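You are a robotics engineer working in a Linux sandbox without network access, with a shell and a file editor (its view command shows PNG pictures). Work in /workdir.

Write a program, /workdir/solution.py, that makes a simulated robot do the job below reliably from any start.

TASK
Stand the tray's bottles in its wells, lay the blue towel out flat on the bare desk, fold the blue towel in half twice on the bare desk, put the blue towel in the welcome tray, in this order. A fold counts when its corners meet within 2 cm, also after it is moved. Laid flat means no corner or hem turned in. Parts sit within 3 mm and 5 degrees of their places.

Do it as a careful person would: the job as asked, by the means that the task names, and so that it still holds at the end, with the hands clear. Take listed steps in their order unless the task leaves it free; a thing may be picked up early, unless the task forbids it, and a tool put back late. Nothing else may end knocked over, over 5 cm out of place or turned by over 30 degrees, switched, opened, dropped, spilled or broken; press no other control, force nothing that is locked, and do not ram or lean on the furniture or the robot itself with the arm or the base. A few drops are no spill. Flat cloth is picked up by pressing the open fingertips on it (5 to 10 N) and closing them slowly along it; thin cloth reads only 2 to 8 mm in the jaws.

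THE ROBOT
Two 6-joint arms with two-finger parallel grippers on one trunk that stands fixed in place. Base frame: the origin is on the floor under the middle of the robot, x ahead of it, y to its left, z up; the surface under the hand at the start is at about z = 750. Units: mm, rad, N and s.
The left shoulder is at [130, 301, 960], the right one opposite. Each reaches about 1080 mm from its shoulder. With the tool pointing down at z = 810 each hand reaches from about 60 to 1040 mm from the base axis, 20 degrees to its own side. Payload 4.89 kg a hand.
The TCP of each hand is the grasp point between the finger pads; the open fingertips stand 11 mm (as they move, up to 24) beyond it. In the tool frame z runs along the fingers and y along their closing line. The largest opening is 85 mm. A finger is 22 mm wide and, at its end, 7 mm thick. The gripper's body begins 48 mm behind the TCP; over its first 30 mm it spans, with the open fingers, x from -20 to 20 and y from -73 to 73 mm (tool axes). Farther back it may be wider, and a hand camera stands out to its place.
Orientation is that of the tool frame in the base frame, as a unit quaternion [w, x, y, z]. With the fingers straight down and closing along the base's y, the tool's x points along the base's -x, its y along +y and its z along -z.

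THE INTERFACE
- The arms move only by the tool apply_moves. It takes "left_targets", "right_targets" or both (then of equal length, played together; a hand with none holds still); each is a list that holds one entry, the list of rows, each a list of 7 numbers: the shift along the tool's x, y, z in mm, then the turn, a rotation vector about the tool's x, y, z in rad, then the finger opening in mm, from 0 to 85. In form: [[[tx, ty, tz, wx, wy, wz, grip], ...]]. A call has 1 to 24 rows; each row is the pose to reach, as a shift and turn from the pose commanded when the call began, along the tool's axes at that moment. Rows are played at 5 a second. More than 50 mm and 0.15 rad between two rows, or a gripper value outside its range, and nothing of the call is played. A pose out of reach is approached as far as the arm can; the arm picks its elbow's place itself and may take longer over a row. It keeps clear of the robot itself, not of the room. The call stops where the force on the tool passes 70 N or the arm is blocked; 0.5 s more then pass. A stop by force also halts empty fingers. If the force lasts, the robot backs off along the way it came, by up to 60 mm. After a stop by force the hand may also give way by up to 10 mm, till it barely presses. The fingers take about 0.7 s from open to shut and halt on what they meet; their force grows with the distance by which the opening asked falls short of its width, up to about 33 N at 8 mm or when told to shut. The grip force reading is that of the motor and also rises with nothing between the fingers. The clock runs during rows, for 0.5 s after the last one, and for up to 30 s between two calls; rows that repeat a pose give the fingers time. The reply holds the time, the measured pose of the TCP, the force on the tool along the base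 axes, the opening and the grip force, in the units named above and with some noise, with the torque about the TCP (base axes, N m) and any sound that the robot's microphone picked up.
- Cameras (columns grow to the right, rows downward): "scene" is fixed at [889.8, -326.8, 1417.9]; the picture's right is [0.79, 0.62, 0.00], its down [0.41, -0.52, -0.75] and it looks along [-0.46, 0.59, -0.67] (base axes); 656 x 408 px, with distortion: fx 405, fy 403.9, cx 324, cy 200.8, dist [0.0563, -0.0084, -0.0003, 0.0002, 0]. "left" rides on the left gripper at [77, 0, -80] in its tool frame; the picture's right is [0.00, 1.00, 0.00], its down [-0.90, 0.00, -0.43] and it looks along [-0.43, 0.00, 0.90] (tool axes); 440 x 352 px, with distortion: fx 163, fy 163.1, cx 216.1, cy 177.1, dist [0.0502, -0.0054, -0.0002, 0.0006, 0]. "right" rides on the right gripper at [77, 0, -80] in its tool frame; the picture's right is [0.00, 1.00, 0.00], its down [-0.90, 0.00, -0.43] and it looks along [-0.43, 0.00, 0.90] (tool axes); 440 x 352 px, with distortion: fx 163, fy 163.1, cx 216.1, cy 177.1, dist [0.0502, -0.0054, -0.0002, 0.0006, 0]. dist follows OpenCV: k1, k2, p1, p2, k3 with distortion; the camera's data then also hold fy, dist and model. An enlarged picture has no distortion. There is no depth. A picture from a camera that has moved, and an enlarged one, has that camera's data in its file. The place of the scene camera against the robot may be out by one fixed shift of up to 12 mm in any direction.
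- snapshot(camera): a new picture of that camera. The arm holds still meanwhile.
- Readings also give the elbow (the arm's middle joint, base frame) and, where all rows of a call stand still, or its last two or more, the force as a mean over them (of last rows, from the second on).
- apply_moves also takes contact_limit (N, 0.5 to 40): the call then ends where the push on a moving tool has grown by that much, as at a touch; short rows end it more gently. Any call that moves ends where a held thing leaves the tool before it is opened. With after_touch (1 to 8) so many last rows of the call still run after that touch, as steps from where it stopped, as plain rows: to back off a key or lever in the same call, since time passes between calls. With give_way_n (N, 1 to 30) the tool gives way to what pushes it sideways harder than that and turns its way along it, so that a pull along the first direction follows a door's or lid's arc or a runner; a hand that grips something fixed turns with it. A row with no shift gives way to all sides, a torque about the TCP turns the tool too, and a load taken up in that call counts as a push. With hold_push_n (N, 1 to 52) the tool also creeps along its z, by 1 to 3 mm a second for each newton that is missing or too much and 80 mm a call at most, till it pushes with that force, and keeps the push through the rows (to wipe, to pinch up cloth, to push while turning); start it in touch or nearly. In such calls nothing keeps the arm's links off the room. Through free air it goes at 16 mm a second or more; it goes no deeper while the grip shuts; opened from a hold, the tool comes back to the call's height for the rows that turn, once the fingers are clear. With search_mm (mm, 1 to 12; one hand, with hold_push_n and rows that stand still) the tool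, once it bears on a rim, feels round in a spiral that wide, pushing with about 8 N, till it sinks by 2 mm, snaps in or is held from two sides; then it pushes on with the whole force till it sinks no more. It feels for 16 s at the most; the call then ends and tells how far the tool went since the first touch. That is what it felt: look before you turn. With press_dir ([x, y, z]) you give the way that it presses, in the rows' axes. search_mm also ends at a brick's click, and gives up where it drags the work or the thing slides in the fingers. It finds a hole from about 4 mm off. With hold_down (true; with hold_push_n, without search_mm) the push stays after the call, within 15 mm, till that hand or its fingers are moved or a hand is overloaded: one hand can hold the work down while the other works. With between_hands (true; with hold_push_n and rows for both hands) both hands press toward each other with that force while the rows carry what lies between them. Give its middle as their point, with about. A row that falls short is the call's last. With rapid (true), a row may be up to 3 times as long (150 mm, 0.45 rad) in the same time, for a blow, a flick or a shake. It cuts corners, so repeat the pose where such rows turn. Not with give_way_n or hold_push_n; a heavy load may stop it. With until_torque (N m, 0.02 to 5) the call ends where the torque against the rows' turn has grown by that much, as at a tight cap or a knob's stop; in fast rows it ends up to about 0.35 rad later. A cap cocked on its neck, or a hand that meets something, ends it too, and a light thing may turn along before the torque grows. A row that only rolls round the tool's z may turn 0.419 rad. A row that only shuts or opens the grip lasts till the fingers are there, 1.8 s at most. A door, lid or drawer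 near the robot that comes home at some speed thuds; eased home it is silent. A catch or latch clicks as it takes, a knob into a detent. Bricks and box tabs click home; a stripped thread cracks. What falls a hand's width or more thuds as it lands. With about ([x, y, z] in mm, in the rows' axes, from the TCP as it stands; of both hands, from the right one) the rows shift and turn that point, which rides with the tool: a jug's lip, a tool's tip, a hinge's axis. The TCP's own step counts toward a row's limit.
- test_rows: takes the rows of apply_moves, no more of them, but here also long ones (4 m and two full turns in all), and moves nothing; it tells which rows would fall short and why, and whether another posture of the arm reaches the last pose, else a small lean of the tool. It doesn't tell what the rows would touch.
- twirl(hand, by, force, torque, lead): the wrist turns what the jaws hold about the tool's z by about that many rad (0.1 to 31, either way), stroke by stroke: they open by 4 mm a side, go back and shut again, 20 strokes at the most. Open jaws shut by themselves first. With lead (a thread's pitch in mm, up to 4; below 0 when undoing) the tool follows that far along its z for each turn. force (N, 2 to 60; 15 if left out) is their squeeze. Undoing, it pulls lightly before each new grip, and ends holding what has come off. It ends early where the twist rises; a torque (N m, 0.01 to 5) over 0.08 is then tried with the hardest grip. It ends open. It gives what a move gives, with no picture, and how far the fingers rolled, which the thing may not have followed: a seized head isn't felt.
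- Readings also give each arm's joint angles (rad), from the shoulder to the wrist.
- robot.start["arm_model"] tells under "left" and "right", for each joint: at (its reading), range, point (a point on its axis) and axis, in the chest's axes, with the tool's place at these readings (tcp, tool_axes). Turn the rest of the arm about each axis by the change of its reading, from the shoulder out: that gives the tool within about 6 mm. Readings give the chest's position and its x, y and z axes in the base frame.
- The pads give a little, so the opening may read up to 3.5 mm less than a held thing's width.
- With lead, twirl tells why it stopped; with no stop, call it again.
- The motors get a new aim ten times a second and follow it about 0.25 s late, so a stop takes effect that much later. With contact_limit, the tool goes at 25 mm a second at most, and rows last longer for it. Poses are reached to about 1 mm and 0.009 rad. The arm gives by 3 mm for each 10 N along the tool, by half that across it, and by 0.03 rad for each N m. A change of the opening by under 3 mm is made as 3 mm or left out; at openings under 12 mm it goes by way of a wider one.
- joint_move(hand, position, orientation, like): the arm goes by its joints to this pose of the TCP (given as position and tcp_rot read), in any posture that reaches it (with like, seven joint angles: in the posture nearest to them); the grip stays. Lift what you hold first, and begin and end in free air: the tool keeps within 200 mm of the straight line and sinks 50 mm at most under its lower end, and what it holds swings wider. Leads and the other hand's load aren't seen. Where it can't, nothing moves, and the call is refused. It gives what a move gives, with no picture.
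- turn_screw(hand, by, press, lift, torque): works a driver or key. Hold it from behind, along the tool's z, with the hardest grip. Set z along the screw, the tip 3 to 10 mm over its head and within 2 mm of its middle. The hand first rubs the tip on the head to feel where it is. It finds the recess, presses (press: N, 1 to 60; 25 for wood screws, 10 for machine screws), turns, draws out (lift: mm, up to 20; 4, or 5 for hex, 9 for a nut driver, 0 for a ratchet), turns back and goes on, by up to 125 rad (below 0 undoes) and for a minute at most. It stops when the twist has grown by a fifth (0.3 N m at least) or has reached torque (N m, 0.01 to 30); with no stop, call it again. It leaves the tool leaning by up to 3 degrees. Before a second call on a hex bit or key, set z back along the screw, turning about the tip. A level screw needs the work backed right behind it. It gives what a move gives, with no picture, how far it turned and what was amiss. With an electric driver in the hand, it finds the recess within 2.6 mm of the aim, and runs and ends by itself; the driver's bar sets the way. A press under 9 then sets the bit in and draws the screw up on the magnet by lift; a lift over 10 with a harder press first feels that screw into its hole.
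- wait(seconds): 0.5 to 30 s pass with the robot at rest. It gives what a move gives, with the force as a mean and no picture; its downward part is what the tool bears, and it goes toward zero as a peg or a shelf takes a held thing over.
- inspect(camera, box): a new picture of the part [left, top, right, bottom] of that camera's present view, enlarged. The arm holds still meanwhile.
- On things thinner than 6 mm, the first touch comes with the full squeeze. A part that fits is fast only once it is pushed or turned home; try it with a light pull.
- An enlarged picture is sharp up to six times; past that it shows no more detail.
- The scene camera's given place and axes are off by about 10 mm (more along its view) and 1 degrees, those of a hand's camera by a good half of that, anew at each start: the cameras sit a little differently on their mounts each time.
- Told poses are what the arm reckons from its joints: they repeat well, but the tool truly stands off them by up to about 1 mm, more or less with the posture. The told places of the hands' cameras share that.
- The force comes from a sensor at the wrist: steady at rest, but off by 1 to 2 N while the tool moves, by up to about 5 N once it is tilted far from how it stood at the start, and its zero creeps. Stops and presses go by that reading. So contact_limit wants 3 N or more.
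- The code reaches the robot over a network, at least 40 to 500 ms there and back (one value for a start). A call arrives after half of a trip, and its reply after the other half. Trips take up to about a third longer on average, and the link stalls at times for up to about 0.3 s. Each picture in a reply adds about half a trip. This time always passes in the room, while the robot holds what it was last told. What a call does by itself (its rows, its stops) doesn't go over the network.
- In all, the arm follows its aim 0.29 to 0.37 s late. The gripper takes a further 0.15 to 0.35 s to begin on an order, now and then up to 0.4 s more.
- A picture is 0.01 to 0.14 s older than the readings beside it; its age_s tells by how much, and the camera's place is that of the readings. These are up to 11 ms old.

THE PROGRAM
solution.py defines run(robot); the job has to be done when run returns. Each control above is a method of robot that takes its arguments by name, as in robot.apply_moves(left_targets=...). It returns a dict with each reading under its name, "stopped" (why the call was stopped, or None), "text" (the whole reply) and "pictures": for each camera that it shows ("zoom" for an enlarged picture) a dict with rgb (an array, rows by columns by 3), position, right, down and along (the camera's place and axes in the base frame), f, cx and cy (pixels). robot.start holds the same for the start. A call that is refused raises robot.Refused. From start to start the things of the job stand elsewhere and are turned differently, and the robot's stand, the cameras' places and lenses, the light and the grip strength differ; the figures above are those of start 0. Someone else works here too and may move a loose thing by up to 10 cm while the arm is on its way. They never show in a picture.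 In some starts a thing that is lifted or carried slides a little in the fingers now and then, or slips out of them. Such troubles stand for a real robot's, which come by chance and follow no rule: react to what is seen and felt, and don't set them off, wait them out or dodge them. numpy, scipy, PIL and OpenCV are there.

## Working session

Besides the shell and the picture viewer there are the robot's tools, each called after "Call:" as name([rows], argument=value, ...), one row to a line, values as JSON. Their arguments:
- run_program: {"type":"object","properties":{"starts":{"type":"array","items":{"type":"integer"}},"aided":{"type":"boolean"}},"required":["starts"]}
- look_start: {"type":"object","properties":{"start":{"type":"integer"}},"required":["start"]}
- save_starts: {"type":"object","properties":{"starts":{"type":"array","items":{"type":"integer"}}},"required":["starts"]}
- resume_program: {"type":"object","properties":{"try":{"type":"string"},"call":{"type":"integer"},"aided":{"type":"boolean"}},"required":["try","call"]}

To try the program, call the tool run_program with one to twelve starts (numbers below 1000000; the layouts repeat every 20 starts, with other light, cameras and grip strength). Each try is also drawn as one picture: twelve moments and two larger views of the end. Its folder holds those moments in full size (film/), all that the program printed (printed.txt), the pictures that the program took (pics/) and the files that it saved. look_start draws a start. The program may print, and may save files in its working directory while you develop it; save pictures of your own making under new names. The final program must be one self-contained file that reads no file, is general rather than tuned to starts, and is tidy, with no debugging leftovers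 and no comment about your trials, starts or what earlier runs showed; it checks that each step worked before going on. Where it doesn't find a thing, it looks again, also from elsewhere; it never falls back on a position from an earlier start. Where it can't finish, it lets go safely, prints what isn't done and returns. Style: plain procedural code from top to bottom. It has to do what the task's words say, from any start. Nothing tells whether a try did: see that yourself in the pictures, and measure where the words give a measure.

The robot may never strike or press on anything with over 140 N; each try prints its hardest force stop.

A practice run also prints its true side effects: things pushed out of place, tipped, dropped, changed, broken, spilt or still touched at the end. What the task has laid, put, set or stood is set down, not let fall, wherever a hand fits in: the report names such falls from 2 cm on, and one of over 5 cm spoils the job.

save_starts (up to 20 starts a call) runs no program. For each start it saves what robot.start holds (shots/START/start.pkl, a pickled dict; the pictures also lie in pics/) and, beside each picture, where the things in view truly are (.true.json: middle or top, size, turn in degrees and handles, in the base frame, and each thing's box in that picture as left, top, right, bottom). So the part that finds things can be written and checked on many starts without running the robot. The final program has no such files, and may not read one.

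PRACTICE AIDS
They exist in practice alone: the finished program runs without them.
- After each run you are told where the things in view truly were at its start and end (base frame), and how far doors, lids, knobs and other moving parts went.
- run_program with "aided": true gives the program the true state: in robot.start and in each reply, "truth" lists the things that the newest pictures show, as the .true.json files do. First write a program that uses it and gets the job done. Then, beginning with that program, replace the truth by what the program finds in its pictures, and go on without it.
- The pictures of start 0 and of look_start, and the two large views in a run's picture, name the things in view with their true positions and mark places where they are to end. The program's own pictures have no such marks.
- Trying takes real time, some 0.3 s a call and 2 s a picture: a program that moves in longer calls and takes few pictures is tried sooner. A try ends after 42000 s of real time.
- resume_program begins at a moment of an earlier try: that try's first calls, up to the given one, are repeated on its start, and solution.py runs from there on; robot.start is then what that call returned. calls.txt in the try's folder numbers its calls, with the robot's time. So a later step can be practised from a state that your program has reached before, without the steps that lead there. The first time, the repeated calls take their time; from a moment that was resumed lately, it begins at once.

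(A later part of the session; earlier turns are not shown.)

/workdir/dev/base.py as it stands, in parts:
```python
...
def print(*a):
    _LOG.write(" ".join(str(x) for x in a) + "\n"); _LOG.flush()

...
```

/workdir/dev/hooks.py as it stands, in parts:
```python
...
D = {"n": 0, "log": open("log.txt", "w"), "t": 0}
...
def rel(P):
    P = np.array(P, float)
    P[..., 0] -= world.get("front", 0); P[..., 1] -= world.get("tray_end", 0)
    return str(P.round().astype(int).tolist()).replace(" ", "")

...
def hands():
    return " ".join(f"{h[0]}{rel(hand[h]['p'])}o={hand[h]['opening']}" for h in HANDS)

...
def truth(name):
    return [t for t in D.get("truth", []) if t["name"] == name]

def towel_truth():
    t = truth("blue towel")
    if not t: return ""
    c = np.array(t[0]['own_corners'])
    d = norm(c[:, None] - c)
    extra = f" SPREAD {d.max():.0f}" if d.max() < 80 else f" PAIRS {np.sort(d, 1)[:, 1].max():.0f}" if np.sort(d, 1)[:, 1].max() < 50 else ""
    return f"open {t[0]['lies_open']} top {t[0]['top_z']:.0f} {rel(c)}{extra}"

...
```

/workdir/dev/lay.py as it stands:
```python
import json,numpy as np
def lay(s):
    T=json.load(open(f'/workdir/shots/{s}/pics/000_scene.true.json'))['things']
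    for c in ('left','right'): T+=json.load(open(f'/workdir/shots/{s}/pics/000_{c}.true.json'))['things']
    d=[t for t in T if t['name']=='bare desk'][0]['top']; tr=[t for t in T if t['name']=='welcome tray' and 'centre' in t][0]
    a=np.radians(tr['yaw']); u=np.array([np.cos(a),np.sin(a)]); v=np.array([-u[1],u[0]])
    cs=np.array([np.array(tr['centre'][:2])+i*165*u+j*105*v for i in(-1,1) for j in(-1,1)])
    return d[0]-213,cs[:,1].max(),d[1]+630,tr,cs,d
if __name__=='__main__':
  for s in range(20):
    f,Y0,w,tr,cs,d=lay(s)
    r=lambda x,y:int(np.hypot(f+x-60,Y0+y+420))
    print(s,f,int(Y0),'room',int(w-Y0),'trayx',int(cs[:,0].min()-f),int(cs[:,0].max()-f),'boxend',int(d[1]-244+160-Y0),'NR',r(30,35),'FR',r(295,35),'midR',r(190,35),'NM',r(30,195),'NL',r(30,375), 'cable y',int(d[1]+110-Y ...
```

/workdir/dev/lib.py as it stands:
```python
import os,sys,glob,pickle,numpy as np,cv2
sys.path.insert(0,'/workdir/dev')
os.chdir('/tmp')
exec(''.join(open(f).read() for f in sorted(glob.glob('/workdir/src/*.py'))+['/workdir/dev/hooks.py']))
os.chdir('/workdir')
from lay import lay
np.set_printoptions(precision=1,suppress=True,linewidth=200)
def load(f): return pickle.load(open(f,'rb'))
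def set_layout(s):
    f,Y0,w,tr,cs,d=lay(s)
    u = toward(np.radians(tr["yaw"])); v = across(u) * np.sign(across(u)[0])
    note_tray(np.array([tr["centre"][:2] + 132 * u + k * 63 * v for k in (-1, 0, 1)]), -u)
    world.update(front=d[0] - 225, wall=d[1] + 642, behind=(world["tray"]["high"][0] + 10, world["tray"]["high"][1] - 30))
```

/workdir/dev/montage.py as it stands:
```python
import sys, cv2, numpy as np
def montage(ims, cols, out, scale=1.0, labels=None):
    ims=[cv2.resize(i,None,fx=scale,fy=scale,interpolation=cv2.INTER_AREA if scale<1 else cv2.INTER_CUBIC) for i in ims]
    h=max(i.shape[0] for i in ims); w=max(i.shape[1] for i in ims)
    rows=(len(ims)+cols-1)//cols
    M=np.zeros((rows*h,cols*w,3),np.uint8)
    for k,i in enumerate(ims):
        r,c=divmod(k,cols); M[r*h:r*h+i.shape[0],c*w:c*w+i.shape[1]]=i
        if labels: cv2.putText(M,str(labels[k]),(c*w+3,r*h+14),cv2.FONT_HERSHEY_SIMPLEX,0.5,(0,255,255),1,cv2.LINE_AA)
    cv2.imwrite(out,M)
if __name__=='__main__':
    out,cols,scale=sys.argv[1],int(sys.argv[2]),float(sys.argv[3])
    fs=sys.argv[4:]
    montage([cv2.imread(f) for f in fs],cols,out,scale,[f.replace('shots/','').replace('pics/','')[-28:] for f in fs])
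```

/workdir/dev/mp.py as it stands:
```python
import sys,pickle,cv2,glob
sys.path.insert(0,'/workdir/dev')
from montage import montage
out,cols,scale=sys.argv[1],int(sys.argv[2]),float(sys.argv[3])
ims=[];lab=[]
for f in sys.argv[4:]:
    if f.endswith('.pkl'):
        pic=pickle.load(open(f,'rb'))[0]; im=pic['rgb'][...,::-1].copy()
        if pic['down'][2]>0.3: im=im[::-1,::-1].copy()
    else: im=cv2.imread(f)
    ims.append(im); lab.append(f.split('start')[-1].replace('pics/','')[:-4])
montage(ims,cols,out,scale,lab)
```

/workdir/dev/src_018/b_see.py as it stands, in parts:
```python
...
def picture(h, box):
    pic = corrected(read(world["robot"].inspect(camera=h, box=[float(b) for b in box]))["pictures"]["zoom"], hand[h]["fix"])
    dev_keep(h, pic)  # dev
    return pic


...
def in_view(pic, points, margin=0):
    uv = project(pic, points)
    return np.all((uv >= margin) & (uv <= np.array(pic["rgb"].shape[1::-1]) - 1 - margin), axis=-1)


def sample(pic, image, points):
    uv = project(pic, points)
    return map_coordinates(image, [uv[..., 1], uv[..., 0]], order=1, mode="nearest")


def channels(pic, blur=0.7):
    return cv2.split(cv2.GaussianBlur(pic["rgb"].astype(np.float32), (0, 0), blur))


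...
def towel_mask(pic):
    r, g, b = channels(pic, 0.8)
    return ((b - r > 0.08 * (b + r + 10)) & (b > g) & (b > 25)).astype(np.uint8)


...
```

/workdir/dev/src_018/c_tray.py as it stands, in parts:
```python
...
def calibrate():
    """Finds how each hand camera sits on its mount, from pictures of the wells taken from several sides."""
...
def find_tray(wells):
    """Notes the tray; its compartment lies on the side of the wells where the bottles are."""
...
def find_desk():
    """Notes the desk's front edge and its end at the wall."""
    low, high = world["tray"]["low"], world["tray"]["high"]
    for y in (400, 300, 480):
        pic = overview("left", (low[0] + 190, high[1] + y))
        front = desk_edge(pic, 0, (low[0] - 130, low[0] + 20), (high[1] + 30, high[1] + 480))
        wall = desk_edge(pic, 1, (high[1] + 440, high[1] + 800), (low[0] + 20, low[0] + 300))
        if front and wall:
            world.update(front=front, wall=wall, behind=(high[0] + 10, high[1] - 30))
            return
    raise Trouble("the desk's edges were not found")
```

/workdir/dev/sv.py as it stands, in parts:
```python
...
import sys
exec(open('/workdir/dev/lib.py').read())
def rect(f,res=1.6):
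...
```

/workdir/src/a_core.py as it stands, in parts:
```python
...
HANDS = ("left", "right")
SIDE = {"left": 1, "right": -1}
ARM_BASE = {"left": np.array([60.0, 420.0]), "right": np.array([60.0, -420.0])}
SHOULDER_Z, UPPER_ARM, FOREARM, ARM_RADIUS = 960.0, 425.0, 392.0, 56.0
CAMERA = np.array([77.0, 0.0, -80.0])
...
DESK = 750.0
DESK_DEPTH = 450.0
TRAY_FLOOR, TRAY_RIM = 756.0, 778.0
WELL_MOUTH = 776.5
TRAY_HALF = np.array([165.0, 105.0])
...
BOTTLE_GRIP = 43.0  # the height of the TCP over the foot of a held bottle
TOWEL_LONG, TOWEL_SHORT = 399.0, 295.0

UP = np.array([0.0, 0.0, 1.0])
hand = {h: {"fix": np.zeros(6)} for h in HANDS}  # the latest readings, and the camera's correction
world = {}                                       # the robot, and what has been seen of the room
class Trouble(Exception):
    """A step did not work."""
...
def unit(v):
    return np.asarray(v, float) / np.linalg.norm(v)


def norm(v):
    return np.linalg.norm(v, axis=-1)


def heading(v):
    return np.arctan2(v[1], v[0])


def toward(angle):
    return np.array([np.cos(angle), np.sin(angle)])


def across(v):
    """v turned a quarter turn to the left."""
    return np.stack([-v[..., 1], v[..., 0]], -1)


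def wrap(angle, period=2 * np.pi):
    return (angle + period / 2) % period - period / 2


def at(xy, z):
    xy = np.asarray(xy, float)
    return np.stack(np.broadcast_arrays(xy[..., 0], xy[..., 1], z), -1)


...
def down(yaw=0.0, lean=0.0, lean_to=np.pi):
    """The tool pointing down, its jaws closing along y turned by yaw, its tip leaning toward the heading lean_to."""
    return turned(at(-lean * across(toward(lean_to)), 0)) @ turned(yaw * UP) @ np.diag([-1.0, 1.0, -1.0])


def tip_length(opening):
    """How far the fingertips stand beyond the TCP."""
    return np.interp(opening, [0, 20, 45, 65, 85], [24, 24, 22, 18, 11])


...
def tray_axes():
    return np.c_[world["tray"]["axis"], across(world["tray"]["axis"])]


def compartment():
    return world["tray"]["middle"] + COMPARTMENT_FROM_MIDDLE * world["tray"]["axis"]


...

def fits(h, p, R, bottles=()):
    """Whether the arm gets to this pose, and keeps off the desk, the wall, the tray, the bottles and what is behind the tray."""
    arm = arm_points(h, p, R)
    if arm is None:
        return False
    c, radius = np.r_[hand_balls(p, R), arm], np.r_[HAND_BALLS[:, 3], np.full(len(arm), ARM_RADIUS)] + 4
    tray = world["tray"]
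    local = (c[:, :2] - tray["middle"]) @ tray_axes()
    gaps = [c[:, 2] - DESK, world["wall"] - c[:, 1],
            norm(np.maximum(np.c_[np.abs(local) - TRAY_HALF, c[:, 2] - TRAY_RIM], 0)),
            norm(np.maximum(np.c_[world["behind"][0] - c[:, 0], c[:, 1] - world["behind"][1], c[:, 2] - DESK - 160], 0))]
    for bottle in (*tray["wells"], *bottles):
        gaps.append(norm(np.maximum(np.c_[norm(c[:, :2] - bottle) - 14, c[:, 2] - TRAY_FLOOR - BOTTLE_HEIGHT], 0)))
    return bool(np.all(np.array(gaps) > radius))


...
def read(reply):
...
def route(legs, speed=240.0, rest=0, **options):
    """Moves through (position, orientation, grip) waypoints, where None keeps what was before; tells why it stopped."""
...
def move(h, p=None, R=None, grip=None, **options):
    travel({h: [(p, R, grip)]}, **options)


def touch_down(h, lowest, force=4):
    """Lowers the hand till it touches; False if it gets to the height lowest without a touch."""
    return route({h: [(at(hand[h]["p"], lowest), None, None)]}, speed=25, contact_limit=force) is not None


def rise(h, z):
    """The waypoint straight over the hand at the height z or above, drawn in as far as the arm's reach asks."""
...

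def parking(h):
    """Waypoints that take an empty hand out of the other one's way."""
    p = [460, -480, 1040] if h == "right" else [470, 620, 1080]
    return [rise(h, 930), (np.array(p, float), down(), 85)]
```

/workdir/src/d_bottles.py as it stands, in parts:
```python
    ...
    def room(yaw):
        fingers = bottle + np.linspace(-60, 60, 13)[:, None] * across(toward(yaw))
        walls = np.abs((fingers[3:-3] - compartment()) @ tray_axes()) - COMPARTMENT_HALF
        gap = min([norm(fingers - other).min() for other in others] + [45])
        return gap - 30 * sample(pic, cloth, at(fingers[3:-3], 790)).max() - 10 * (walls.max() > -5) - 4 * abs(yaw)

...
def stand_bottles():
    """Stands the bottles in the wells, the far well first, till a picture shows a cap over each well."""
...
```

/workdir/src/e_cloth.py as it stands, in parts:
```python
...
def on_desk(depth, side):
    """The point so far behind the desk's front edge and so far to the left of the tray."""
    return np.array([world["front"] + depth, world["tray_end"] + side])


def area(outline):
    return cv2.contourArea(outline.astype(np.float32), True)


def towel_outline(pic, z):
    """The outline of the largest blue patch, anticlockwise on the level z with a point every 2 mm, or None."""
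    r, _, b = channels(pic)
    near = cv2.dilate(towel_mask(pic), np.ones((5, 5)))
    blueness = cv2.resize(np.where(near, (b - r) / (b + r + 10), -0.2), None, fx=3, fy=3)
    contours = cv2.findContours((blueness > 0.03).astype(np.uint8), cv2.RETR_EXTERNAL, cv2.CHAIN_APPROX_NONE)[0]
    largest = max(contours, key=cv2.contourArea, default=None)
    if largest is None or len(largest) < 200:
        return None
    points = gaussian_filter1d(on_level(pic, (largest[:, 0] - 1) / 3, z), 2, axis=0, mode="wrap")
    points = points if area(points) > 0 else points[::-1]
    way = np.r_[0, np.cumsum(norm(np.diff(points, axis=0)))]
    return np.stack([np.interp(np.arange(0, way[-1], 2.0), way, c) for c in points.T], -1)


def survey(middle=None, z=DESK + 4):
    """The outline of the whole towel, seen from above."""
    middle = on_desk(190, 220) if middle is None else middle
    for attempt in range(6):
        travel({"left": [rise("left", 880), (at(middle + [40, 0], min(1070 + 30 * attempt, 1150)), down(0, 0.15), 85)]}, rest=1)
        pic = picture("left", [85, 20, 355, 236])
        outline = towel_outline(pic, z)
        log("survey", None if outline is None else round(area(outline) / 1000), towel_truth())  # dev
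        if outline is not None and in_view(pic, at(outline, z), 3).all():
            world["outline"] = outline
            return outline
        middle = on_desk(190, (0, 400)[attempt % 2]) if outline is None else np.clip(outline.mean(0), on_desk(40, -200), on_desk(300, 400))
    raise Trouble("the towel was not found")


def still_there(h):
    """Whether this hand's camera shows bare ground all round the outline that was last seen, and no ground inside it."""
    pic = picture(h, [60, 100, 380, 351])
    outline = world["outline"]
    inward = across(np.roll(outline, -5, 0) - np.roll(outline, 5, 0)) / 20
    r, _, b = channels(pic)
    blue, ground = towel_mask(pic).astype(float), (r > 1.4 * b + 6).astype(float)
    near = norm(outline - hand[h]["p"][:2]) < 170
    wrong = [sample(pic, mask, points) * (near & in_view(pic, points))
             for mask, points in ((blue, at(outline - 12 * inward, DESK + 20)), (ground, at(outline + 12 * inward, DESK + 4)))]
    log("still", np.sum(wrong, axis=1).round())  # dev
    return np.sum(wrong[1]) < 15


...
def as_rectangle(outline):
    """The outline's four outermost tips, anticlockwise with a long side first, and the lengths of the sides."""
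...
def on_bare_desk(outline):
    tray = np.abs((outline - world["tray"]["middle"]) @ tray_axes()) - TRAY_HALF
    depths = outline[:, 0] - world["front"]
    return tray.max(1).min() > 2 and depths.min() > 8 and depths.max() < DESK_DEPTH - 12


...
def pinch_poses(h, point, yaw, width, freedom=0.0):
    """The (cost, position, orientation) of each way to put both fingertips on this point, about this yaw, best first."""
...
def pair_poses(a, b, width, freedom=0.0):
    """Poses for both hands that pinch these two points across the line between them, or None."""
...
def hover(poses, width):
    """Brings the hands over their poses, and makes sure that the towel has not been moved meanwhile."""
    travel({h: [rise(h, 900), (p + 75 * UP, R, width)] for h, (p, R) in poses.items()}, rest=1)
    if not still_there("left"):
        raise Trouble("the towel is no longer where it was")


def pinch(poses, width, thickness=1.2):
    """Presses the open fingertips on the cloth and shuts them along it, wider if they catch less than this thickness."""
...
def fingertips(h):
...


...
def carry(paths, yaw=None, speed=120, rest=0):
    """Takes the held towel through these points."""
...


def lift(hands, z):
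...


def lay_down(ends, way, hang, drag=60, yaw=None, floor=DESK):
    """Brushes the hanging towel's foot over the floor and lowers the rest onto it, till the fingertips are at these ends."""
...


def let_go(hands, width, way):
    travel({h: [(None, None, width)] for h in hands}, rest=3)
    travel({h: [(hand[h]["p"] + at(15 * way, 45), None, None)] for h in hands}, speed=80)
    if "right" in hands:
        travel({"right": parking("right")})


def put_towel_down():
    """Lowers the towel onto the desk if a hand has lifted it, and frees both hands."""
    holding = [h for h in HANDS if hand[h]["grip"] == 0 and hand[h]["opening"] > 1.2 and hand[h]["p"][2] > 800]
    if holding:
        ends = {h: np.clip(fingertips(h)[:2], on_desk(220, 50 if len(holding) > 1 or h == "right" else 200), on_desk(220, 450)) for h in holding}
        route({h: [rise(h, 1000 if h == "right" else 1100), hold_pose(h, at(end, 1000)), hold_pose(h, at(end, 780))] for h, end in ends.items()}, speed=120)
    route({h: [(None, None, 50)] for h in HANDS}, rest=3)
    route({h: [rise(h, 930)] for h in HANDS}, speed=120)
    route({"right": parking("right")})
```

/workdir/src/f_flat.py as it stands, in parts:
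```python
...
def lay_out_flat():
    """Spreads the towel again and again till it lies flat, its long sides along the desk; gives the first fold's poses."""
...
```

View /workdir/view/a.png

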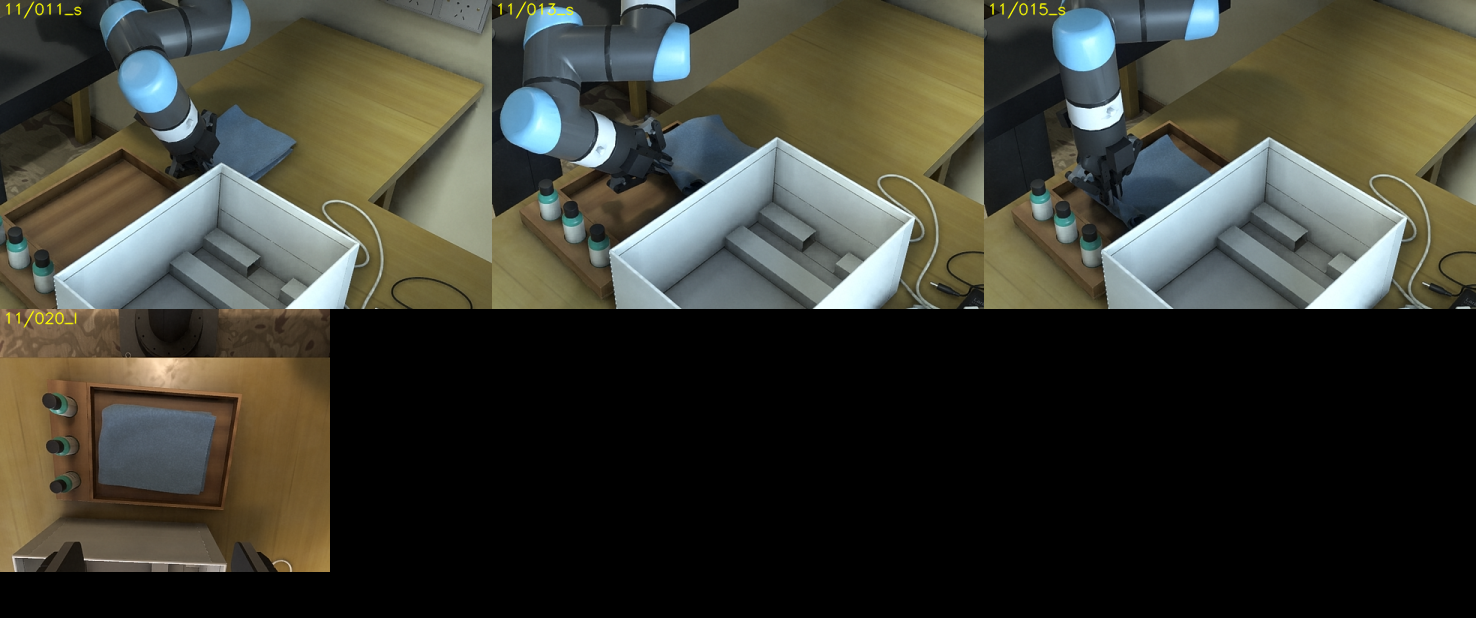

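```bash
cd /workdir; python3 - <<'E'
import json,numpy as np,sys
sys.path.insert(0,'dev')
from lay import lay
for s in (17,18):
    f,Y0,w,tr,cs,d=lay(s); f-=12
    print(s,'front',f,'tray_end',round(Y0),'tray right end Y',round(cs[:,1].min()-Y0),'desk right Y',round(d[1]-642-Y0),'yaw',tr['yaw'], 'centre X', tr['centre'][0]-f)
    T=[]
    for c in ('scene','left','right'): T+=json.load(open(f'shots/{s}/pics/000_{c}.true.json'))['things']
    seen=set()
    for t in T:
        c=t.get('centre',t.get('top'))
        if (t['name'],tuple(c)) in seen: continue
        seen.add((t['name'],tuple(c)))
        print('   ',t['name'],round(c[0]-f),round(c[1]-Y0),c[2],t.get('size'),t.get('yaw'))
E
ls runs/019_start17/*.pkl | head -30; python3 dev/mp.py view/a.png 2 1.2 shots/17/pics/000_scene.png shots/18/pics/000_scene.png shots/17/pics/000_right.png shots/18/pics/000_right.png
```

```text
17 front 440.0 tray_end 331 tray right end Y -344 desk right Y -679 yaw 94.0 centre X 140.0
    welcome tray 140 -172 764.0 [330.0, 210.0, 28.0] 94.0
    mouthwash bottle 167 -276 798.0 [30.0, 30.0, 84.0] 94.0
    mouthwash bottle 117 -207 798.0 [30.0, 30.0, 84.0] 94.0
    mouthwash bottle 152 -132 798.0 [30.0, 30.0, 84.0] 94.0
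    blue towel 178 129 771.0 None None
    bare desk 225 -37 750.0 [1260.0, 426.0] -90.0
    welcome tray 142 -205 756.0 [248.0, 194.0] 94.0
    white box 423 -281 825.0 [314.0, 234.0, 150.0] -93.0
18 front 390.0 tray_end 164 tray right end Y -341 desk right Y -612 yaw 93.0 centre X 168.0
    welcome tray 168 -170 764.0 [330.0, 210.0, 28.0] 93.0
    mouthwash bottle 193 -274 798.0 [30.0, 30.0, 84.0] 93.0
    mouthwash bottle 144 -204 798.0 [30.0, 30.0, 84.0] 93.0
    mouthwash bottle 181 -130 798.0 [30.0, 30.0, 84.0] 93.0
    blue towel 195 213 771.0 None None
    bare desk 225 30 750.0 [1260.0, 426.0] -90.0
    welcome tray 169 -203 756.0 [248.0, 194.0] 93.0
runs/019_start17/003_r.pkl
runs/019_start17/005_r.pkl
runs/019_start17/007_r.pkl
runs/019_start17/009_r.pkl
runs/019_start17/011_r.pkl
runs/019_start17/013_r.pkl
runs/019_start17/016_l.pkl
runs/019_start17/018_l.pkl
runs/019_start17/020_l.pkl
runs/019_start17/022_l.pkl
runs/019_start17/024_l.pkl
runs/019_start17/027_r.pkl
runs/019_start17/030_l.pkl
runs/019_start17/033_r.pkl
runs/019_start17/035_r.pkl
runs/019_start17/037_r.pkl
runs/019_start17/041_r.pkl
runs/019_start17/050_r.pkl
runs/019_start17/052_r.pkl
runs/019_start17/054_r.pkl
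runs/019_start17/058_r.pkl
runs/019_start17/067_r.pkl
runs/019_start17/069_r.pkl
runs/019_start17/071_r.pkl
runs/019_start17/079_r.pkl
runs/019_start17/081_r.pkl
runs/019_start17/083_r.pkl
runs/019_start17/087_r.pkl
runs/019_start17/096_r.pkl
runs/019_start17/099_l.pkl
```

View /workdir/view/a.png

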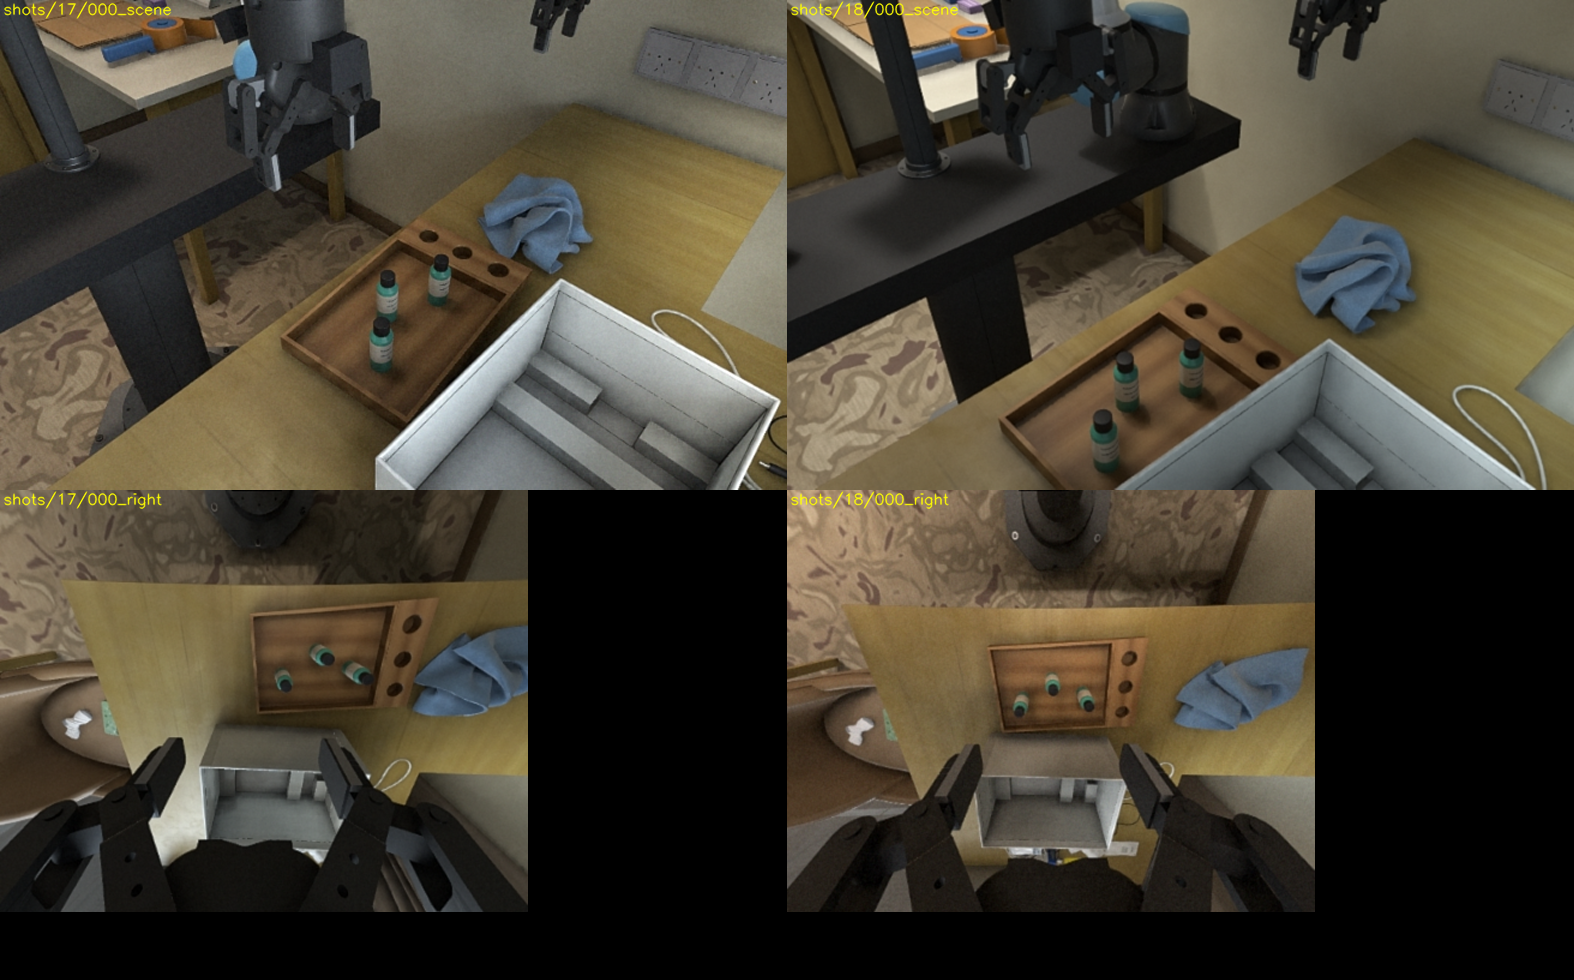

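```bash
cd /workdir; cp -r src dev/src_034; python3 - <<'E'
def sub(f, a, b):
    s=open(f).read(); assert s.count(a)==1, (f,a,s.count(a)); open(f,'w').write(s.replace(a,b))
A='src/a_core.py'
sub(A,"DESK_DEPTH = 450.0\n","DESK_DEPTH = 450.0\nBOX_DEPTH, BOX_FROM_WALL, BOX_TOP = 292.0, (715.0, 1055.0), 905.0  # the room that is kept free for the white box\n")
sub(A,"the tray, the bottles and what is behind the tray.","the white box, the tray and the bottles.")
sub(A,'''    gaps = [c[:, 2] - DESK, world["wall"] - c[:, 1],
''','''    from_wall = world["wall"] - c[:, 1]
    beside_box = np.maximum(BOX_FROM_WALL[0] - from_wall, from_wall - BOX_FROM_WALL[1])
    gaps = [c[:, 2] - DESK, from_wall,
''')
sub(A,'''np.c_[world["behind"][0] - c[:, 0], c[:, 1] - world["behind"][1], c[:, 2] - DESK - 160]''','''np.c_[world["front"] + BOX_DEPTH - c[:, 0], beside_box, c[:, 2] - BOX_TOP]''')
sub(A,'[460, -480, 1040] if','[400, -600, 1060] if')
sub('src/c_tray.py',", behind=(high[0] + 10, high[1] - 30))",")")
Ee='src/e_cloth.py'
sub(Ee,'''    middle = on_desk(190, 220) if middle is None else middle
    for attempt in range(6):
        travel({"left": [rise("left", 880), (at(middle + [40, 0], min(1070 + 30 * attempt, 1150)), down(0, 0.15), 85)]}, rest=1)
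        pic = picture("left", [85, 20, 355, 236])
''','''    middle = on_desk(190, 220) if middle is None else middle
    for attempt in range(8):
        h = "left" if middle[1] > world["tray"]["low"][1] else "right"
        make_way(h)
        travel({h: [rise(h, 880), (at(middle + [40, 0], min(1070 + 30 * attempt, 1150)), down(0, 0.15), 85)]}, rest=1)
        pic = picture(h, [85, 20, 355, 236])
''')
sub(Ee,'''        middle = on_desk(190, (0, 400)[attempt % 2]) if outline is None else np.clip(outline.mean(0), on_desk(40, -200), on_desk(300, 400))
''','''        middle = on_desk(190, (-100, 400, -450)[attempt % 3]) if outline is None else np.clip(outline.mean(0), on_desk(40, -550), on_desk(300, 400))
''')
sub(Ee,'''    r, _, b = channels(pic)
    blue, ground = towel_mask(pic).astype(float), (r > 1.4 * b + 6).astype(float)
    near = norm(outline - hand[h]["p"][:2]) < 170
    wrong = [sample(pic, mask, points) * (near & in_view(pic, points))
             for mask, points in ((blue, at(outline - 12 * inward, DESK + 20)), (ground, at(outline + 12 * inward, DESK + 4)))]
    log("still", np.sum(wrong, axis=1).round())  # dev
    return np.sum(wrong[1]) < 15
''','''    inside = at(outline + 12 * inward, DESK + 4)
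    inside = inside[(norm(outline - hand[h]["p"][:2]) < 170) & in_view(pic, inside)]
    r, _, b = channels(pic)
    log("still", sample(pic, (r > 1.4 * b + 6).astype(float), inside).sum().round())  # dev
    return sample(pic, (r > 1.4 * b + 6).astype(float), inside).sum() < 15
''')
sub(Ee,"Whether this hand's camera shows bare ground all round the outline that was last seen, and no ground inside it.","Whether this hand's camera shows no wood inside the outline that was last seen.")
sub(Ee,"depths.min() > 8 and","depths.min() > 12 and")
sub(Ee,'if not still_there("left"):','if not still_there(next(iter(poses))):')
sub(Ee,'''    if "right" in hands:
        travel({"right": parking("right")})
''','')
sub(Ee,'''    route({"right": parking("right")})
''','')
sub(A,'''def parking(h):
    """Waypoints that take an empty hand out of the other one's way."""
    p = [400, -600, 1060] if h == "right" else [470, 620, 1080]
    return [rise(h, 930), (np.array(p, float), down(), 85)]
''','''def park(h):
    if norm(hand[h]["p"] - PARKING[h]) > 20:
        travel({h: [rise(h, 930), (PARKING[h], down(), 85)]})


def make_way(h):
    """Takes the other hand, which is empty, out of this one's way."""
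    park("left" if h == "right" else "right")
''')
sub(A,"SHOULDER_Z, UPPER",'PARKING = {"left": np.array([470.0, 620.0, 1080.0]), "right": np.array([400.0, -600.0, 1060.0])}\nSHOULDER_Z, UPPER')
import re,glob
for f in glob.glob('src/*.py')+glob.glob('dev/r_*.py'):
    s=open(f).read()
    s2=re.sub(r'travel\(\{("?\w+"?): parking\(\1\)\}\)',r'park(\1)',s)
    if s2!=s: open(f,'w').write(s2)
sub('dev/lib.py',', behind=(world["tray"]["high"][0] + 10, world["tray"]["high"][1] - 30))',')')
E
grep -n "parking\|behind\"" src/*.py
cat > src/g_fold.py <<'E'


# ---------------------------------------------------------------- folding, and into the tray

def midline_poses(outline):
    """Poses that pinch the flat towel at the middles of its short sides, or None."""
    corners = as_rectangle(outline)[0]
    a, b = (corners[0] + corners[3]) / 2, (corners[1] + corners[2]) / 2
    along = unit(b - a)
    return pair_poses(a + 18 * along + [CREEP, 0], b - 18 * along + [CREEP, 0], 36) if abs(along[1]) > 0.9 else None


def fold_frame(outline, way):
    """The middle of the folded towel, its long axis that points about this way, and its length."""
    corners = as_rectangle(outline)[0]
    along = unit(corners[1] + corners[2] - corners[0] - corners[3])
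    axes = np.c_[along, across(along)] * np.sign(along @ way)
    local = (outline - corners.mean(0)) @ axes
    ends, sides = local[np.abs(local[:, 1]) < 30, 0], local[np.abs(local[:, 0]) < 30, 1]
    return corners.mean(0) + axes @ [ends.max() + ends.min(), sides.max() + sides.min()] / 2, axes[:, 0], np.ptp(ends)


def first_fold(poses):
    """Lifts the towel by its midline, so that its halves hang together, and lays them down to one side."""
    pinch(poses, 36)
    span = norm(fingertips("left")[:2] - fingertips("right")[:2])
    lift(HANDS, DESK + 170)
    end = on_desk(75, 45)
    lay_down({"right": end, "left": end + [0, span]}, toward(np.pi), 133)
    let_go(HANDS, 36, toward(np.pi))
    outline = survey(on_desk(140, 225), DESK + 7)
    fold_report("FOLD1", outline, toward(np.pi / 2))  # dev
    return outline


def trail(tip, way, end, axis):
    """The (point, way) steps that draw a folded towel from tip to end, so that it swings in behind and lies along the axis."""
    steps, drag = [], tip - 120 * way
    while (end - tip) @ axis > 8 and len(steps) < 70:
        aim = end - max((end - drag) @ axis - 220, 0) * axis
        tip = tip + 16 * toward(heading(way) + np.clip(3 * wrap(heading(aim - drag) - heading(way)), -1.1, 1.1))
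        way = unit(tip - drag)
        drag = tip - 120 * way
        steps.append((tip, way))
    return steps


def slanted(h, tip, way, lean):
    """The pose with the shut fingertips at this point and the hand leaning ahead along the way, its jaws closing along it."""
    R = down(heading(way) + SIDE[h] * np.pi / 2, lean, heading(-way))
    return tip - tip_length(0) * R[:, 2], R


def draw(h, steps, lean):
    """Draws the held fold through (point, way) steps, the hand leaning ahead this much, or as far as there is room."""
    leans = [next((less for less in np.arange(lean, -0.7, -0.05) if fits(h, *slanted(h, *step, less))), None) for step in steps]
    if None in leans:
        raise Trouble("there is no room for the hand on the towel's way")
    leans = [min(other + 0.08 * abs(i - j) for j, other in enumerate(leans)) for i in range(len(leans))]
    log("leans", np.round(leans[::3], 2).tolist())  # dev
    travel({h: [(*slanted(h, *step, lean), None) for step, lean in zip(steps, leans)]}, speed=120)
    check_held([h])


def second_fold(outline):
    """Lifts the strip by its middle and draws its hanging halves together over the desk's edge, to the tray's open end."""
    middle, along, _ = fold_frame(outline, toward(np.pi / 2))
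    poses = pinch_poses("left", middle + SECOND_CREEP * along, heading(along) - np.pi / 2, 64)
    if not poses:
        raise Trouble("the folded towel lies out of reach")
    pinch({"left": poses[0][1:]}, 64, 6.5)
    lift(["left"], DESK + 330)
    inward, way = -world["tray"]["axis"], toward(0)
    side = 330 if inward[1] < 0 else world["wall"] - BOX_FROM_WALL[1] - 75 - world["tray_end"]
    carry({"left": [at(on_desk(100, side), DESK + 306), at(on_desk(100, side), DESK + 225)]}, np.pi / 2, rest=4)
    bends = [at(on_desk(depth, side), DESK + z) for depth, z in ((100, 225), (-45, 225), (-45, 35), (60, 25), (225, 25))]
    steps = [(point, way) for a, b in zip(bends, bends[1:]) for point in np.linspace(a, b, int(norm(b - a) / 19) + 1)[1:]]
    if inward[1] < 0:
        steps += [(at(tip, DESK + 25), way) for tip, way in trail(bends[-1][:2], way, compartment() - 265 * inward, inward)]
    tip, way = steps[-1]
    draw("left", steps + [(at(tip[:2] + 15 * way, DESK + 18), way)], 0.6)
    let_go(["left"], 60, way)
    outline = survey(tip[:2] - 80 * way, DESK + 12)
    fold_report("FOLD2", outline, way)  # dev
    return outline, way


def take_by_fold(h, fold, way):
    """Slides one finger of the slanted hand under the last fold, and grips it."""
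    R = slanted(h, np.zeros(3), way, 0.87)[1]
    lower_tip = tip_length(44) * R[:, 2] - 29 * R[:, 1] * np.sign(R[2, 1])
    p = at(fold - 6 * way, DESK + 1.5) - lower_tip
    start = p + at(30 * way, 0)
    if not (fits(h, start + 75 * UP, R) and fits(h, start + 8 * UP, R)):
        raise Trouble("the folded towel lies out of reach")
    hover({h: (start, R)}, 44)
    move(h, start + 15 * UP)
    touch_down(h, start[2] - 6)
    move(h, hand[h]["p"] + 2 * UP)
    move(h, hand[h]["p"] + p - start, speed=40)
    move(h, grip=0, rest=2)
    log("fold gripped", hands(), towel_truth())  # dev
    check_held([h])


def put_in_tray(outline, way):
    """Draws the towel by its fold over the tray's rim; it stays flat, so its layers keep their places."""
    inward = -world["tray"]["axis"]
    h = "left" if inward[1] < 0 else "right"
    middle, way, length = fold_frame(outline, way)
    take_by_fold(h, middle + length / 2 * way, way)
    end = compartment() + 72 * inward
    steps = trail(fingertips(h)[:2], way, end, inward)[:-1] + [(end, inward)]
    steps = [(at(tip, DESK + np.interp((end - tip) @ inward, [0, 30, 290, 330], [41, 55, 55, 28])), way) for tip, way in steps]
    draw(h, steps, 0.87)
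    move(h, grip=28, rest=3)
    move(h, hand[h]["p"] - 60 * hand[h]["R"][:, 2], speed=80)
    travel({h: [rise(h, 950)]})
    outline = survey(compartment(), TRAY_FLOOR + 12)
    fold_report("TRAY", outline, inward)  # dev
    log("in tray", ((as_rectangle(outline)[0] - compartment()) @ tray_axes()).round().tolist())  # dev
E
sed -i 's/^TOWEL_LONG, TOWEL_SHORT = 399.0, 295.0/&\nCREEP, SECOND_CREEP = 4.5, 3.0  # how far off its middle the towel is pinched, as the upper half of a fold comes out longer/' src/a_core.py
cat >> dev/hooks.py <<'E'

def fold_report(tag, outline, way):
    middle, along, length = fold_frame(outline, way)
    local = (outline - middle) @ np.c_[along, across(along)]
    widths = [round(np.ptp(local[np.abs(local[:, 0] - s * (length / 2 - 25)) < 10, 1])) for s in (-1, 0, 1)]
    extra = ""
    if truth("blue towel"):
        c = np.array(truth("blue towel")[0]["own_corners"]); c = c[np.argsort(c[:, 2])]
        l = (c[:, :2] - middle) @ np.c_[along, across(along)]
        if tag == "FOLD1":
            ends = [l[l[:, 0] * s > 0] for s in (-1, 1)]
            extra = "top-bottom " + " ".join(str((e[-1] - e[0]).round().astype(int).tolist()) for e in ends if len(e))
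        else:
            d = l - l.mean(0)
            extra = f"along {d[:, 0].round().astype(int).tolist()} across {d[:, 1].round().astype(int).tolist()} XY {norm(l[:, None] - l).max():.0f} 3D {norm(c[:, None] - c).max():.0f}"
        extra += f" z {(c[:, 2] - 750).astype(int).tolist()}"
    log(tag, f"call {D['n'] - 1} len {length:.0f} widths {widths} sides {as_rectangle(outline)[1].round().astype(int).tolist()} area {area(outline) / TOWEL_LONG / TOWEL_SHORT:.3f}", extra)
E
cat > dev/r_all.py <<'E'

def run(robot):
    world["robot"] = robot
    read(robot.start)
    for h in HANDS:
        hand[h]["grip"] = 85
    try:
        park("left")
        find_tray(calibrate())
        park("right")
        find_desk()
        park("left")
        stand_bottles()
        log("=== flat", D["n"] - 1)
        poses = lay_out_flat()
        log("=== fold1", D["n"] - 1)
        outline = first_fold(poses)
        outline, way = second_fold(outline)
        put_in_tray(outline, way)
        print("ok")
    except Trouble as trouble:
        print("trouble", trouble)
        log("trouble", trouble, hands())
    log("end")
E
cat > /tmp/k.py <<'E'
exec(open('/workdir/dev/lib.py').read())
def log(*a): print('    ',*a)
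def travel(*a,**k): pass
def check_held(*a): pass
for s in range(20):
    set_layout(s)
    inward, way = -world["tray"]["axis"], toward(0)
    side = 330 if inward[1] < 0 else world["wall"] - BOX_FROM_WALL[1] - 75 - world["tray_end"]
    bends = [at(on_desk(depth, side), DESK + z) for depth, z in ((100, 225), (-45, 225), (-45, 35), (60, 25), (225, 25))]
    steps = [(point, way) for a, b in zip(bends, bends[1:]) for point in np.linspace(a, b, int(norm(b - a) / 19) + 1)[1:]]
    if inward[1] < 0:
        steps += [(at(tip, DESK + 25), way) for tip, way in trail(bends[-1][:2], way, compartment() - 265 * inward, inward)]
    tip, way = steps[-1]
    print(s,'line',rel(compartment()),'stack tip',rel(tip[:2]),np.degrees(heading(way)).round(),np.degrees(heading(inward)).round())
    try:
        draw('left',steps,0.6)
        h = "left" if inward[1] < 0 else "right"
        fold=tip[:2]+40*way
        R = slanted(h, np.zeros(3), way, 0.87)[1]
        lower_tip = tip_length(44) * R[:, 2] - 29 * R[:, 1] * np.sign(R[2, 1])
        start = at(fold +24 * way, DESK + 1.5) - lower_tip
        end = compartment() + 72 * inward
        st = trail(fold-25*way, way, end, inward)
        print('     scoop',fits(h, start + 75 * UP, R), fits(h, start + 8 * UP, R), 'end err',((st[-1][0]-end)@tray_axes()).round(), np.degrees(wrap(heading(st[-1][1])-heading(inward))).round())
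        st=st[:-1] + [(end, inward)]
        st = [(at(tip, DESK + np.interp((end - tip) @ inward, [0, 30, 290, 330], [41, 55, 55, 28])), way) for tip, way in st]
        draw(h,st,0.87)
    except Trouble as t: print('   TROUBLE',t)
E
python3 /tmp/k.py
```

```text
0 line [150,-139] stack tip [174,134] -90.0 -86.0
     leans [0.6, 0.6, 0.6, 0.6, 0.6, 0.6, 0.6, 0.6, 0.6, 0.6, 0.6, 0.6, 0.6, 0.6, 0.6]
     scoop True False end err [-2.  0.] -4.0
     leans [0.87, 0.87, 0.87, 0.87, 0.81, 0.57, 0.33]
1 line [159,-139] stack tip [192,122] -83.0 -94.0
     leans [0.6, 0.6, 0.6, 0.6, 0.6, 0.6, 0.6, 0.6, 0.6, 0.6, 0.6, 0.6, 0.6, 0.6, 0.6]
     scoop True False end err [ 1. -0.] -0.0
     leans [0.87, 0.87, 0.87, 0.87, 0.73, 0.49, 0.25]
2 line [135,-137] stack tip [176,132] -89.0 -93.0
     leans [0.6, 0.6, 0.6, 0.6, 0.6, 0.6, 0.6, 0.6, 0.6, 0.6, 0.6, 0.6, 0.6, 0.6, 0.6]
     scoop True False end err [-5.  0.] -2.0
     leans [0.87, 0.87, 0.87, 0.87, 0.81, 0.57, 0.33]
3 line [159,-139] stack tip [192,122] -83.0 -94.0
     leans [0.6, 0.6, 0.6, 0.6, 0.6, 0.6, 0.6, 0.6, 0.6, 0.6, 0.6, 0.6, 0.6, 0.6, 0.6]
     scoop True False end err [ 1. -0.] -0.0
     leans [0.87, 0.87, 0.87, 0.87, 0.73, 0.49, 0.25]
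4 line [134,-134] stack tip [174,134] -90.0 -89.0
     leans [0.6, 0.6, 0.6, 0.6, 0.6, 0.6, 0.6, 0.6, 0.6, 0.6, 0.6, 0.6, 0.6, 0.6, 0.6]
     scoop True False end err [-5.  1.] -4.0
     leans [0.87, 0.87, 0.87, 0.87, 0.81, 0.57, 0.33]
5 line [144,-136] stack tip [177,131] -88.0 -92.0
     leans [0.6, 0.6, 0.6, 0.6, 0.6, 0.6, 0.6, 0.6, 0.6, 0.6, 0.6, 0.6, 0.6, 0.6, 0.6]
     scoop True False end err [ 7. -0.] -2.0
     leans [0.87, 0.87, 0.87, 0.87, 0.73, 0.49, 0.25]
6 line [136,-142] stack tip [174,134] -90.0 -84.0
     leans [0.6, 0.6, 0.6, 0.6, 0.6, 0.6, 0.6, 0.6, 0.6, 0.6, 0.6, 0.6, 0.6, 0.6, 0.6]
     scoop True False end err [ 6. -0.] -7.0
     leans [0.87, 0.87, 0.87, 0.87, 0.81, 0.57, 0.33]
7 line [145,-134] stack tip [176,132] -89.0 -91.0
     leans [0.6, 0.6, 0.6, 0.6, 0.6, 0.6, 0.6, 0.6, 0.6, 0.6, 0.6, 0.6, 0.6, 0.6, 0.6]
     scoop True False end err [ 6. -0.] -2.0
     leans [0.87, 0.87, 0.87, 0.87, 0.73, 0.49, 0.25]
8 line [148,-136] stack tip [179,129] -87.0 -92.0
     leans [0.6, 0.6, 0.6, 0.6, 0.6, 0.6, 0.6, 0.6, 0.6, 0.6, 0.6, 0.6, 0.6, 0.6, 0.6]
     scoop True False end err [ 5. -0.] -2.0
     leans [0.87, 0.87, 0.87, 0.87, 0.73, 0.49, 0.25]
9 line [141,-141] stack tip [174,134] -90.0 -85.0
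     leans [0.6, 0.6, 0.6, 0.6, 0.6, 0.6, 0.6, 0.6, 0.6, 0.6, 0.6, 0.6, 0.6, 0.6, 0.6]
     scoop True False end err [2. 0.] -6.0
     leans [0.87, 0.87, 0.87, 0.87, 0.81, 0.57, 0.33]
10 line [153,-139] stack tip [187,124] -84.0 -94.0
     leans [0.6, 0.6, 0.6, 0.6, 0.6, 0.6, 0.6, 0.6, 0.6, 0.6, 0.6, 0.6, 0.6, 0.6, 0.6]
     scoop True False end err [ 3. -0.] -0.0
     leans [0.87, 0.87, 0.87, 0.87, 0.73, 0.49, 0.25]
11 line [159,-139] stack tip [192,122] -83.0 -94.0
     leans [0.6, 0.6, 0.6, 0.6, 0.6, 0.6, 0.6, 0.6, 0.6, 0.6, 0.6, 0.6, 0.6, 0.6, 0.6]
     scoop True False end err [ 1. -0.] -0.0
     leans [0.87, 0.87, 0.87, 0.87, 0.73, 0.49, 0.25]
12 line [129,-134] stack tip [174,134] -90.0 -91.0
     leans [0.6, 0.6, 0.6, 0.6, 0.6, 0.6, 0.6, 0.6, 0.6, 0.6, 0.6, 0.6, 0.6, 0.6, 0.6]
     scoop True False end err [-4.  0.] -3.0
     leans [0.87, 0.87, 0.87, 0.87, 0.81, 0.57, 0.33]
13 line [127,-132] stack tip [174,134] -90.0 -90.0
     leans [0.6, 0.6, 0.6, 0.6, 0.6, 0.6, 0.6, 0.6, 0.6, 0.6, 0.6, 0.6, 0.6, 0.6, 0.6]
     scoop True False end err [-5.  1.] -4.0
     leans [0.87, 0.87, 0.87, 0.87, 0.81, 0.57, 0.33]
14 line [165,-137] stack tip [177,131] -88.0 -87.0
     leans [0.6, 0.6, 0.6, 0.6, 0.6, 0.6, 0.6, 0.6, 0.6, 0.6, 0.6, 0.6, 0.6, 0.6, 0.6]
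     scoop True False end err [ 7. -0.] -2.0
     leans [0.87, 0.87, 0.87, 0.87, 0.73, 0.49, 0.25]
15 line [164,-137] stack tip [192,122] -83.0 -93.0
     leans [0.6, 0.6, 0.6, 0.6, 0.6, 0.6, 0.6, 0.6, 0.6, 0.6, 0.6, 0.6, 0.6, 0.6, 0.6]
     scoop True False end err [-1.  0.] -0.0
     leans [0.87, 0.87, 0.87, 0.87, 0.73, 0.49, 0.25]
16 line [136,-136] stack tip [174,134] -90.0 -88.0
     leans [0.6, 0.6, 0.6, 0.6, 0.6, 0.6, 0.6, 0.6, 0.6, 0.6, 0.6, 0.6, 0.6, 0.6, 0.6]
     scoop True False end err [-3.  1.] -4.0
     leans [0.87, 0.87, 0.87, 0.87, 0.81, 0.57, 0.33]
17 line [142,-205] stack tip [225,-525] 0.0 94.0
     leans [0.5, 0.6, 0.6, 0.6, 0.6, 0.6, 0.6, 0.6, 0.58, 0.35]
     scoop False False end err [-4. -0.] 6.0
     leans [-0.24, -0.48, -0.4, -0.16, 0.08, 0.32, 0.56, 0.57, 0.33]
18 line [170,-203] stack tip [225,-458] 0.0 93.0
     leans [0.25, 0.46, 0.6, 0.6, 0.6, 0.6, 0.6, 0.6, 0.38, 0.15]
     scoop False False end err [1. 1.] 3.0
     leans [-0.24, -0.48, -0.4, -0.16, 0.08, 0.32, 0.41, 0.17]
19 line [144,-137] stack tip [179,129] -87.0 -93.0
     leans [0.6, 0.6, 0.6, 0.6, 0.6, 0.6, 0.6, 0.6, 0.6, 0.6, 0.6, 0.6, 0.6, 0.6, 0.6]
     scoop True False end err [ 7. -0.] -1.0
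     leans [0.87, 0.87, 0.87, 0.87, 0.73, 0.49, 0.25]
```

```bash
cd /workdir; cat > /tmp/k2.py <<'E'
exec(open('/workdir/dev/lib.py').read())
import inspect
src=open('/workdir/src/a_core.py').read()
i=src.index('def fits'); j=src.index('# ------',i)
exec(src[i:j].replace('def fits','def why').replace('return bool(np.all(np.array(gaps) > radius))','return [(int(a),int(b),round((np.array(gaps)-radius)[a,b])) for a,b in np.argwhere(np.array(gaps) <= radius)]').replace('return False','return "reach"'))
for s in (17,18):
    set_layout(s)
    for extra in (75,100):
      side=world["wall"] - BOX_FROM_WALL[1] - extra - world["tray_end"]
      for hd in (0,-0.3,-0.6):
        way=toward(hd); fold=on_desk(250,side); h='right'
        for lean in (0.87,0.7):
            R = slanted(h, np.zeros(3), way, lean)[1]
            lower_tip = tip_length(44) * R[:, 2] - 29 * R[:, 1] * np.sign(R[2, 1])
            start = at(fold +24 * way, DESK + 1.5) - lower_tip
            print(s,extra,hd,lean,why(h,start+75*UP,R),why(h,start+8*UP,R))
E
python3 /tmp/k2.py
```

```text
17 75 0 0.87 [(3, 6, -23)] [(3, 6, -32)]
17 75 0 0.7 [(3, 6, -14)] [(3, 6, -32)]
17 75 -0.3 0.87 [(3, 6, -4)] [(3, 6, -6)]
17 75 -0.3 0.7 [(3, 6, -4)] [(3, 6, -11)]
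17 75 -0.6 0.87 [] []
17 75 -0.6 0.7 [] []
17 100 0 0.87 [(3, 6, -7)] [(3, 6, -9)]
17 100 0 0.7 [(3, 6, -3)] [(3, 6, -9)]
17 100 -0.3 0.87 [] []
17 100 -0.3 0.7 [] []
17 100 -0.6 0.87 [] []
17 100 -0.6 0.7 [] []
18 75 0 0.87 [(3, 6, -23)] [(3, 6, -32)]
18 75 0 0.7 [(3, 6, -14)] [(3, 6, -32)]
18 75 -0.3 0.87 [(3, 6, -4)] [(3, 6, -6)]
18 75 -0.3 0.7 [(3, 6, -4)] [(3, 6, -11)]
18 75 -0.6 0.87 [] []
18 75 -0.6 0.7 [] []
18 100 0 0.87 [(3, 6, -7)] [(3, 6, -9)]
18 100 0 0.7 [(3, 6, -3)] [(3, 6, -9)]
18 100 -0.3 0.87 [] []
18 100 -0.3 0.7 [] []
18 100 -0.6 0.87 [] []
18 100 -0.6 0.7 [] []
```

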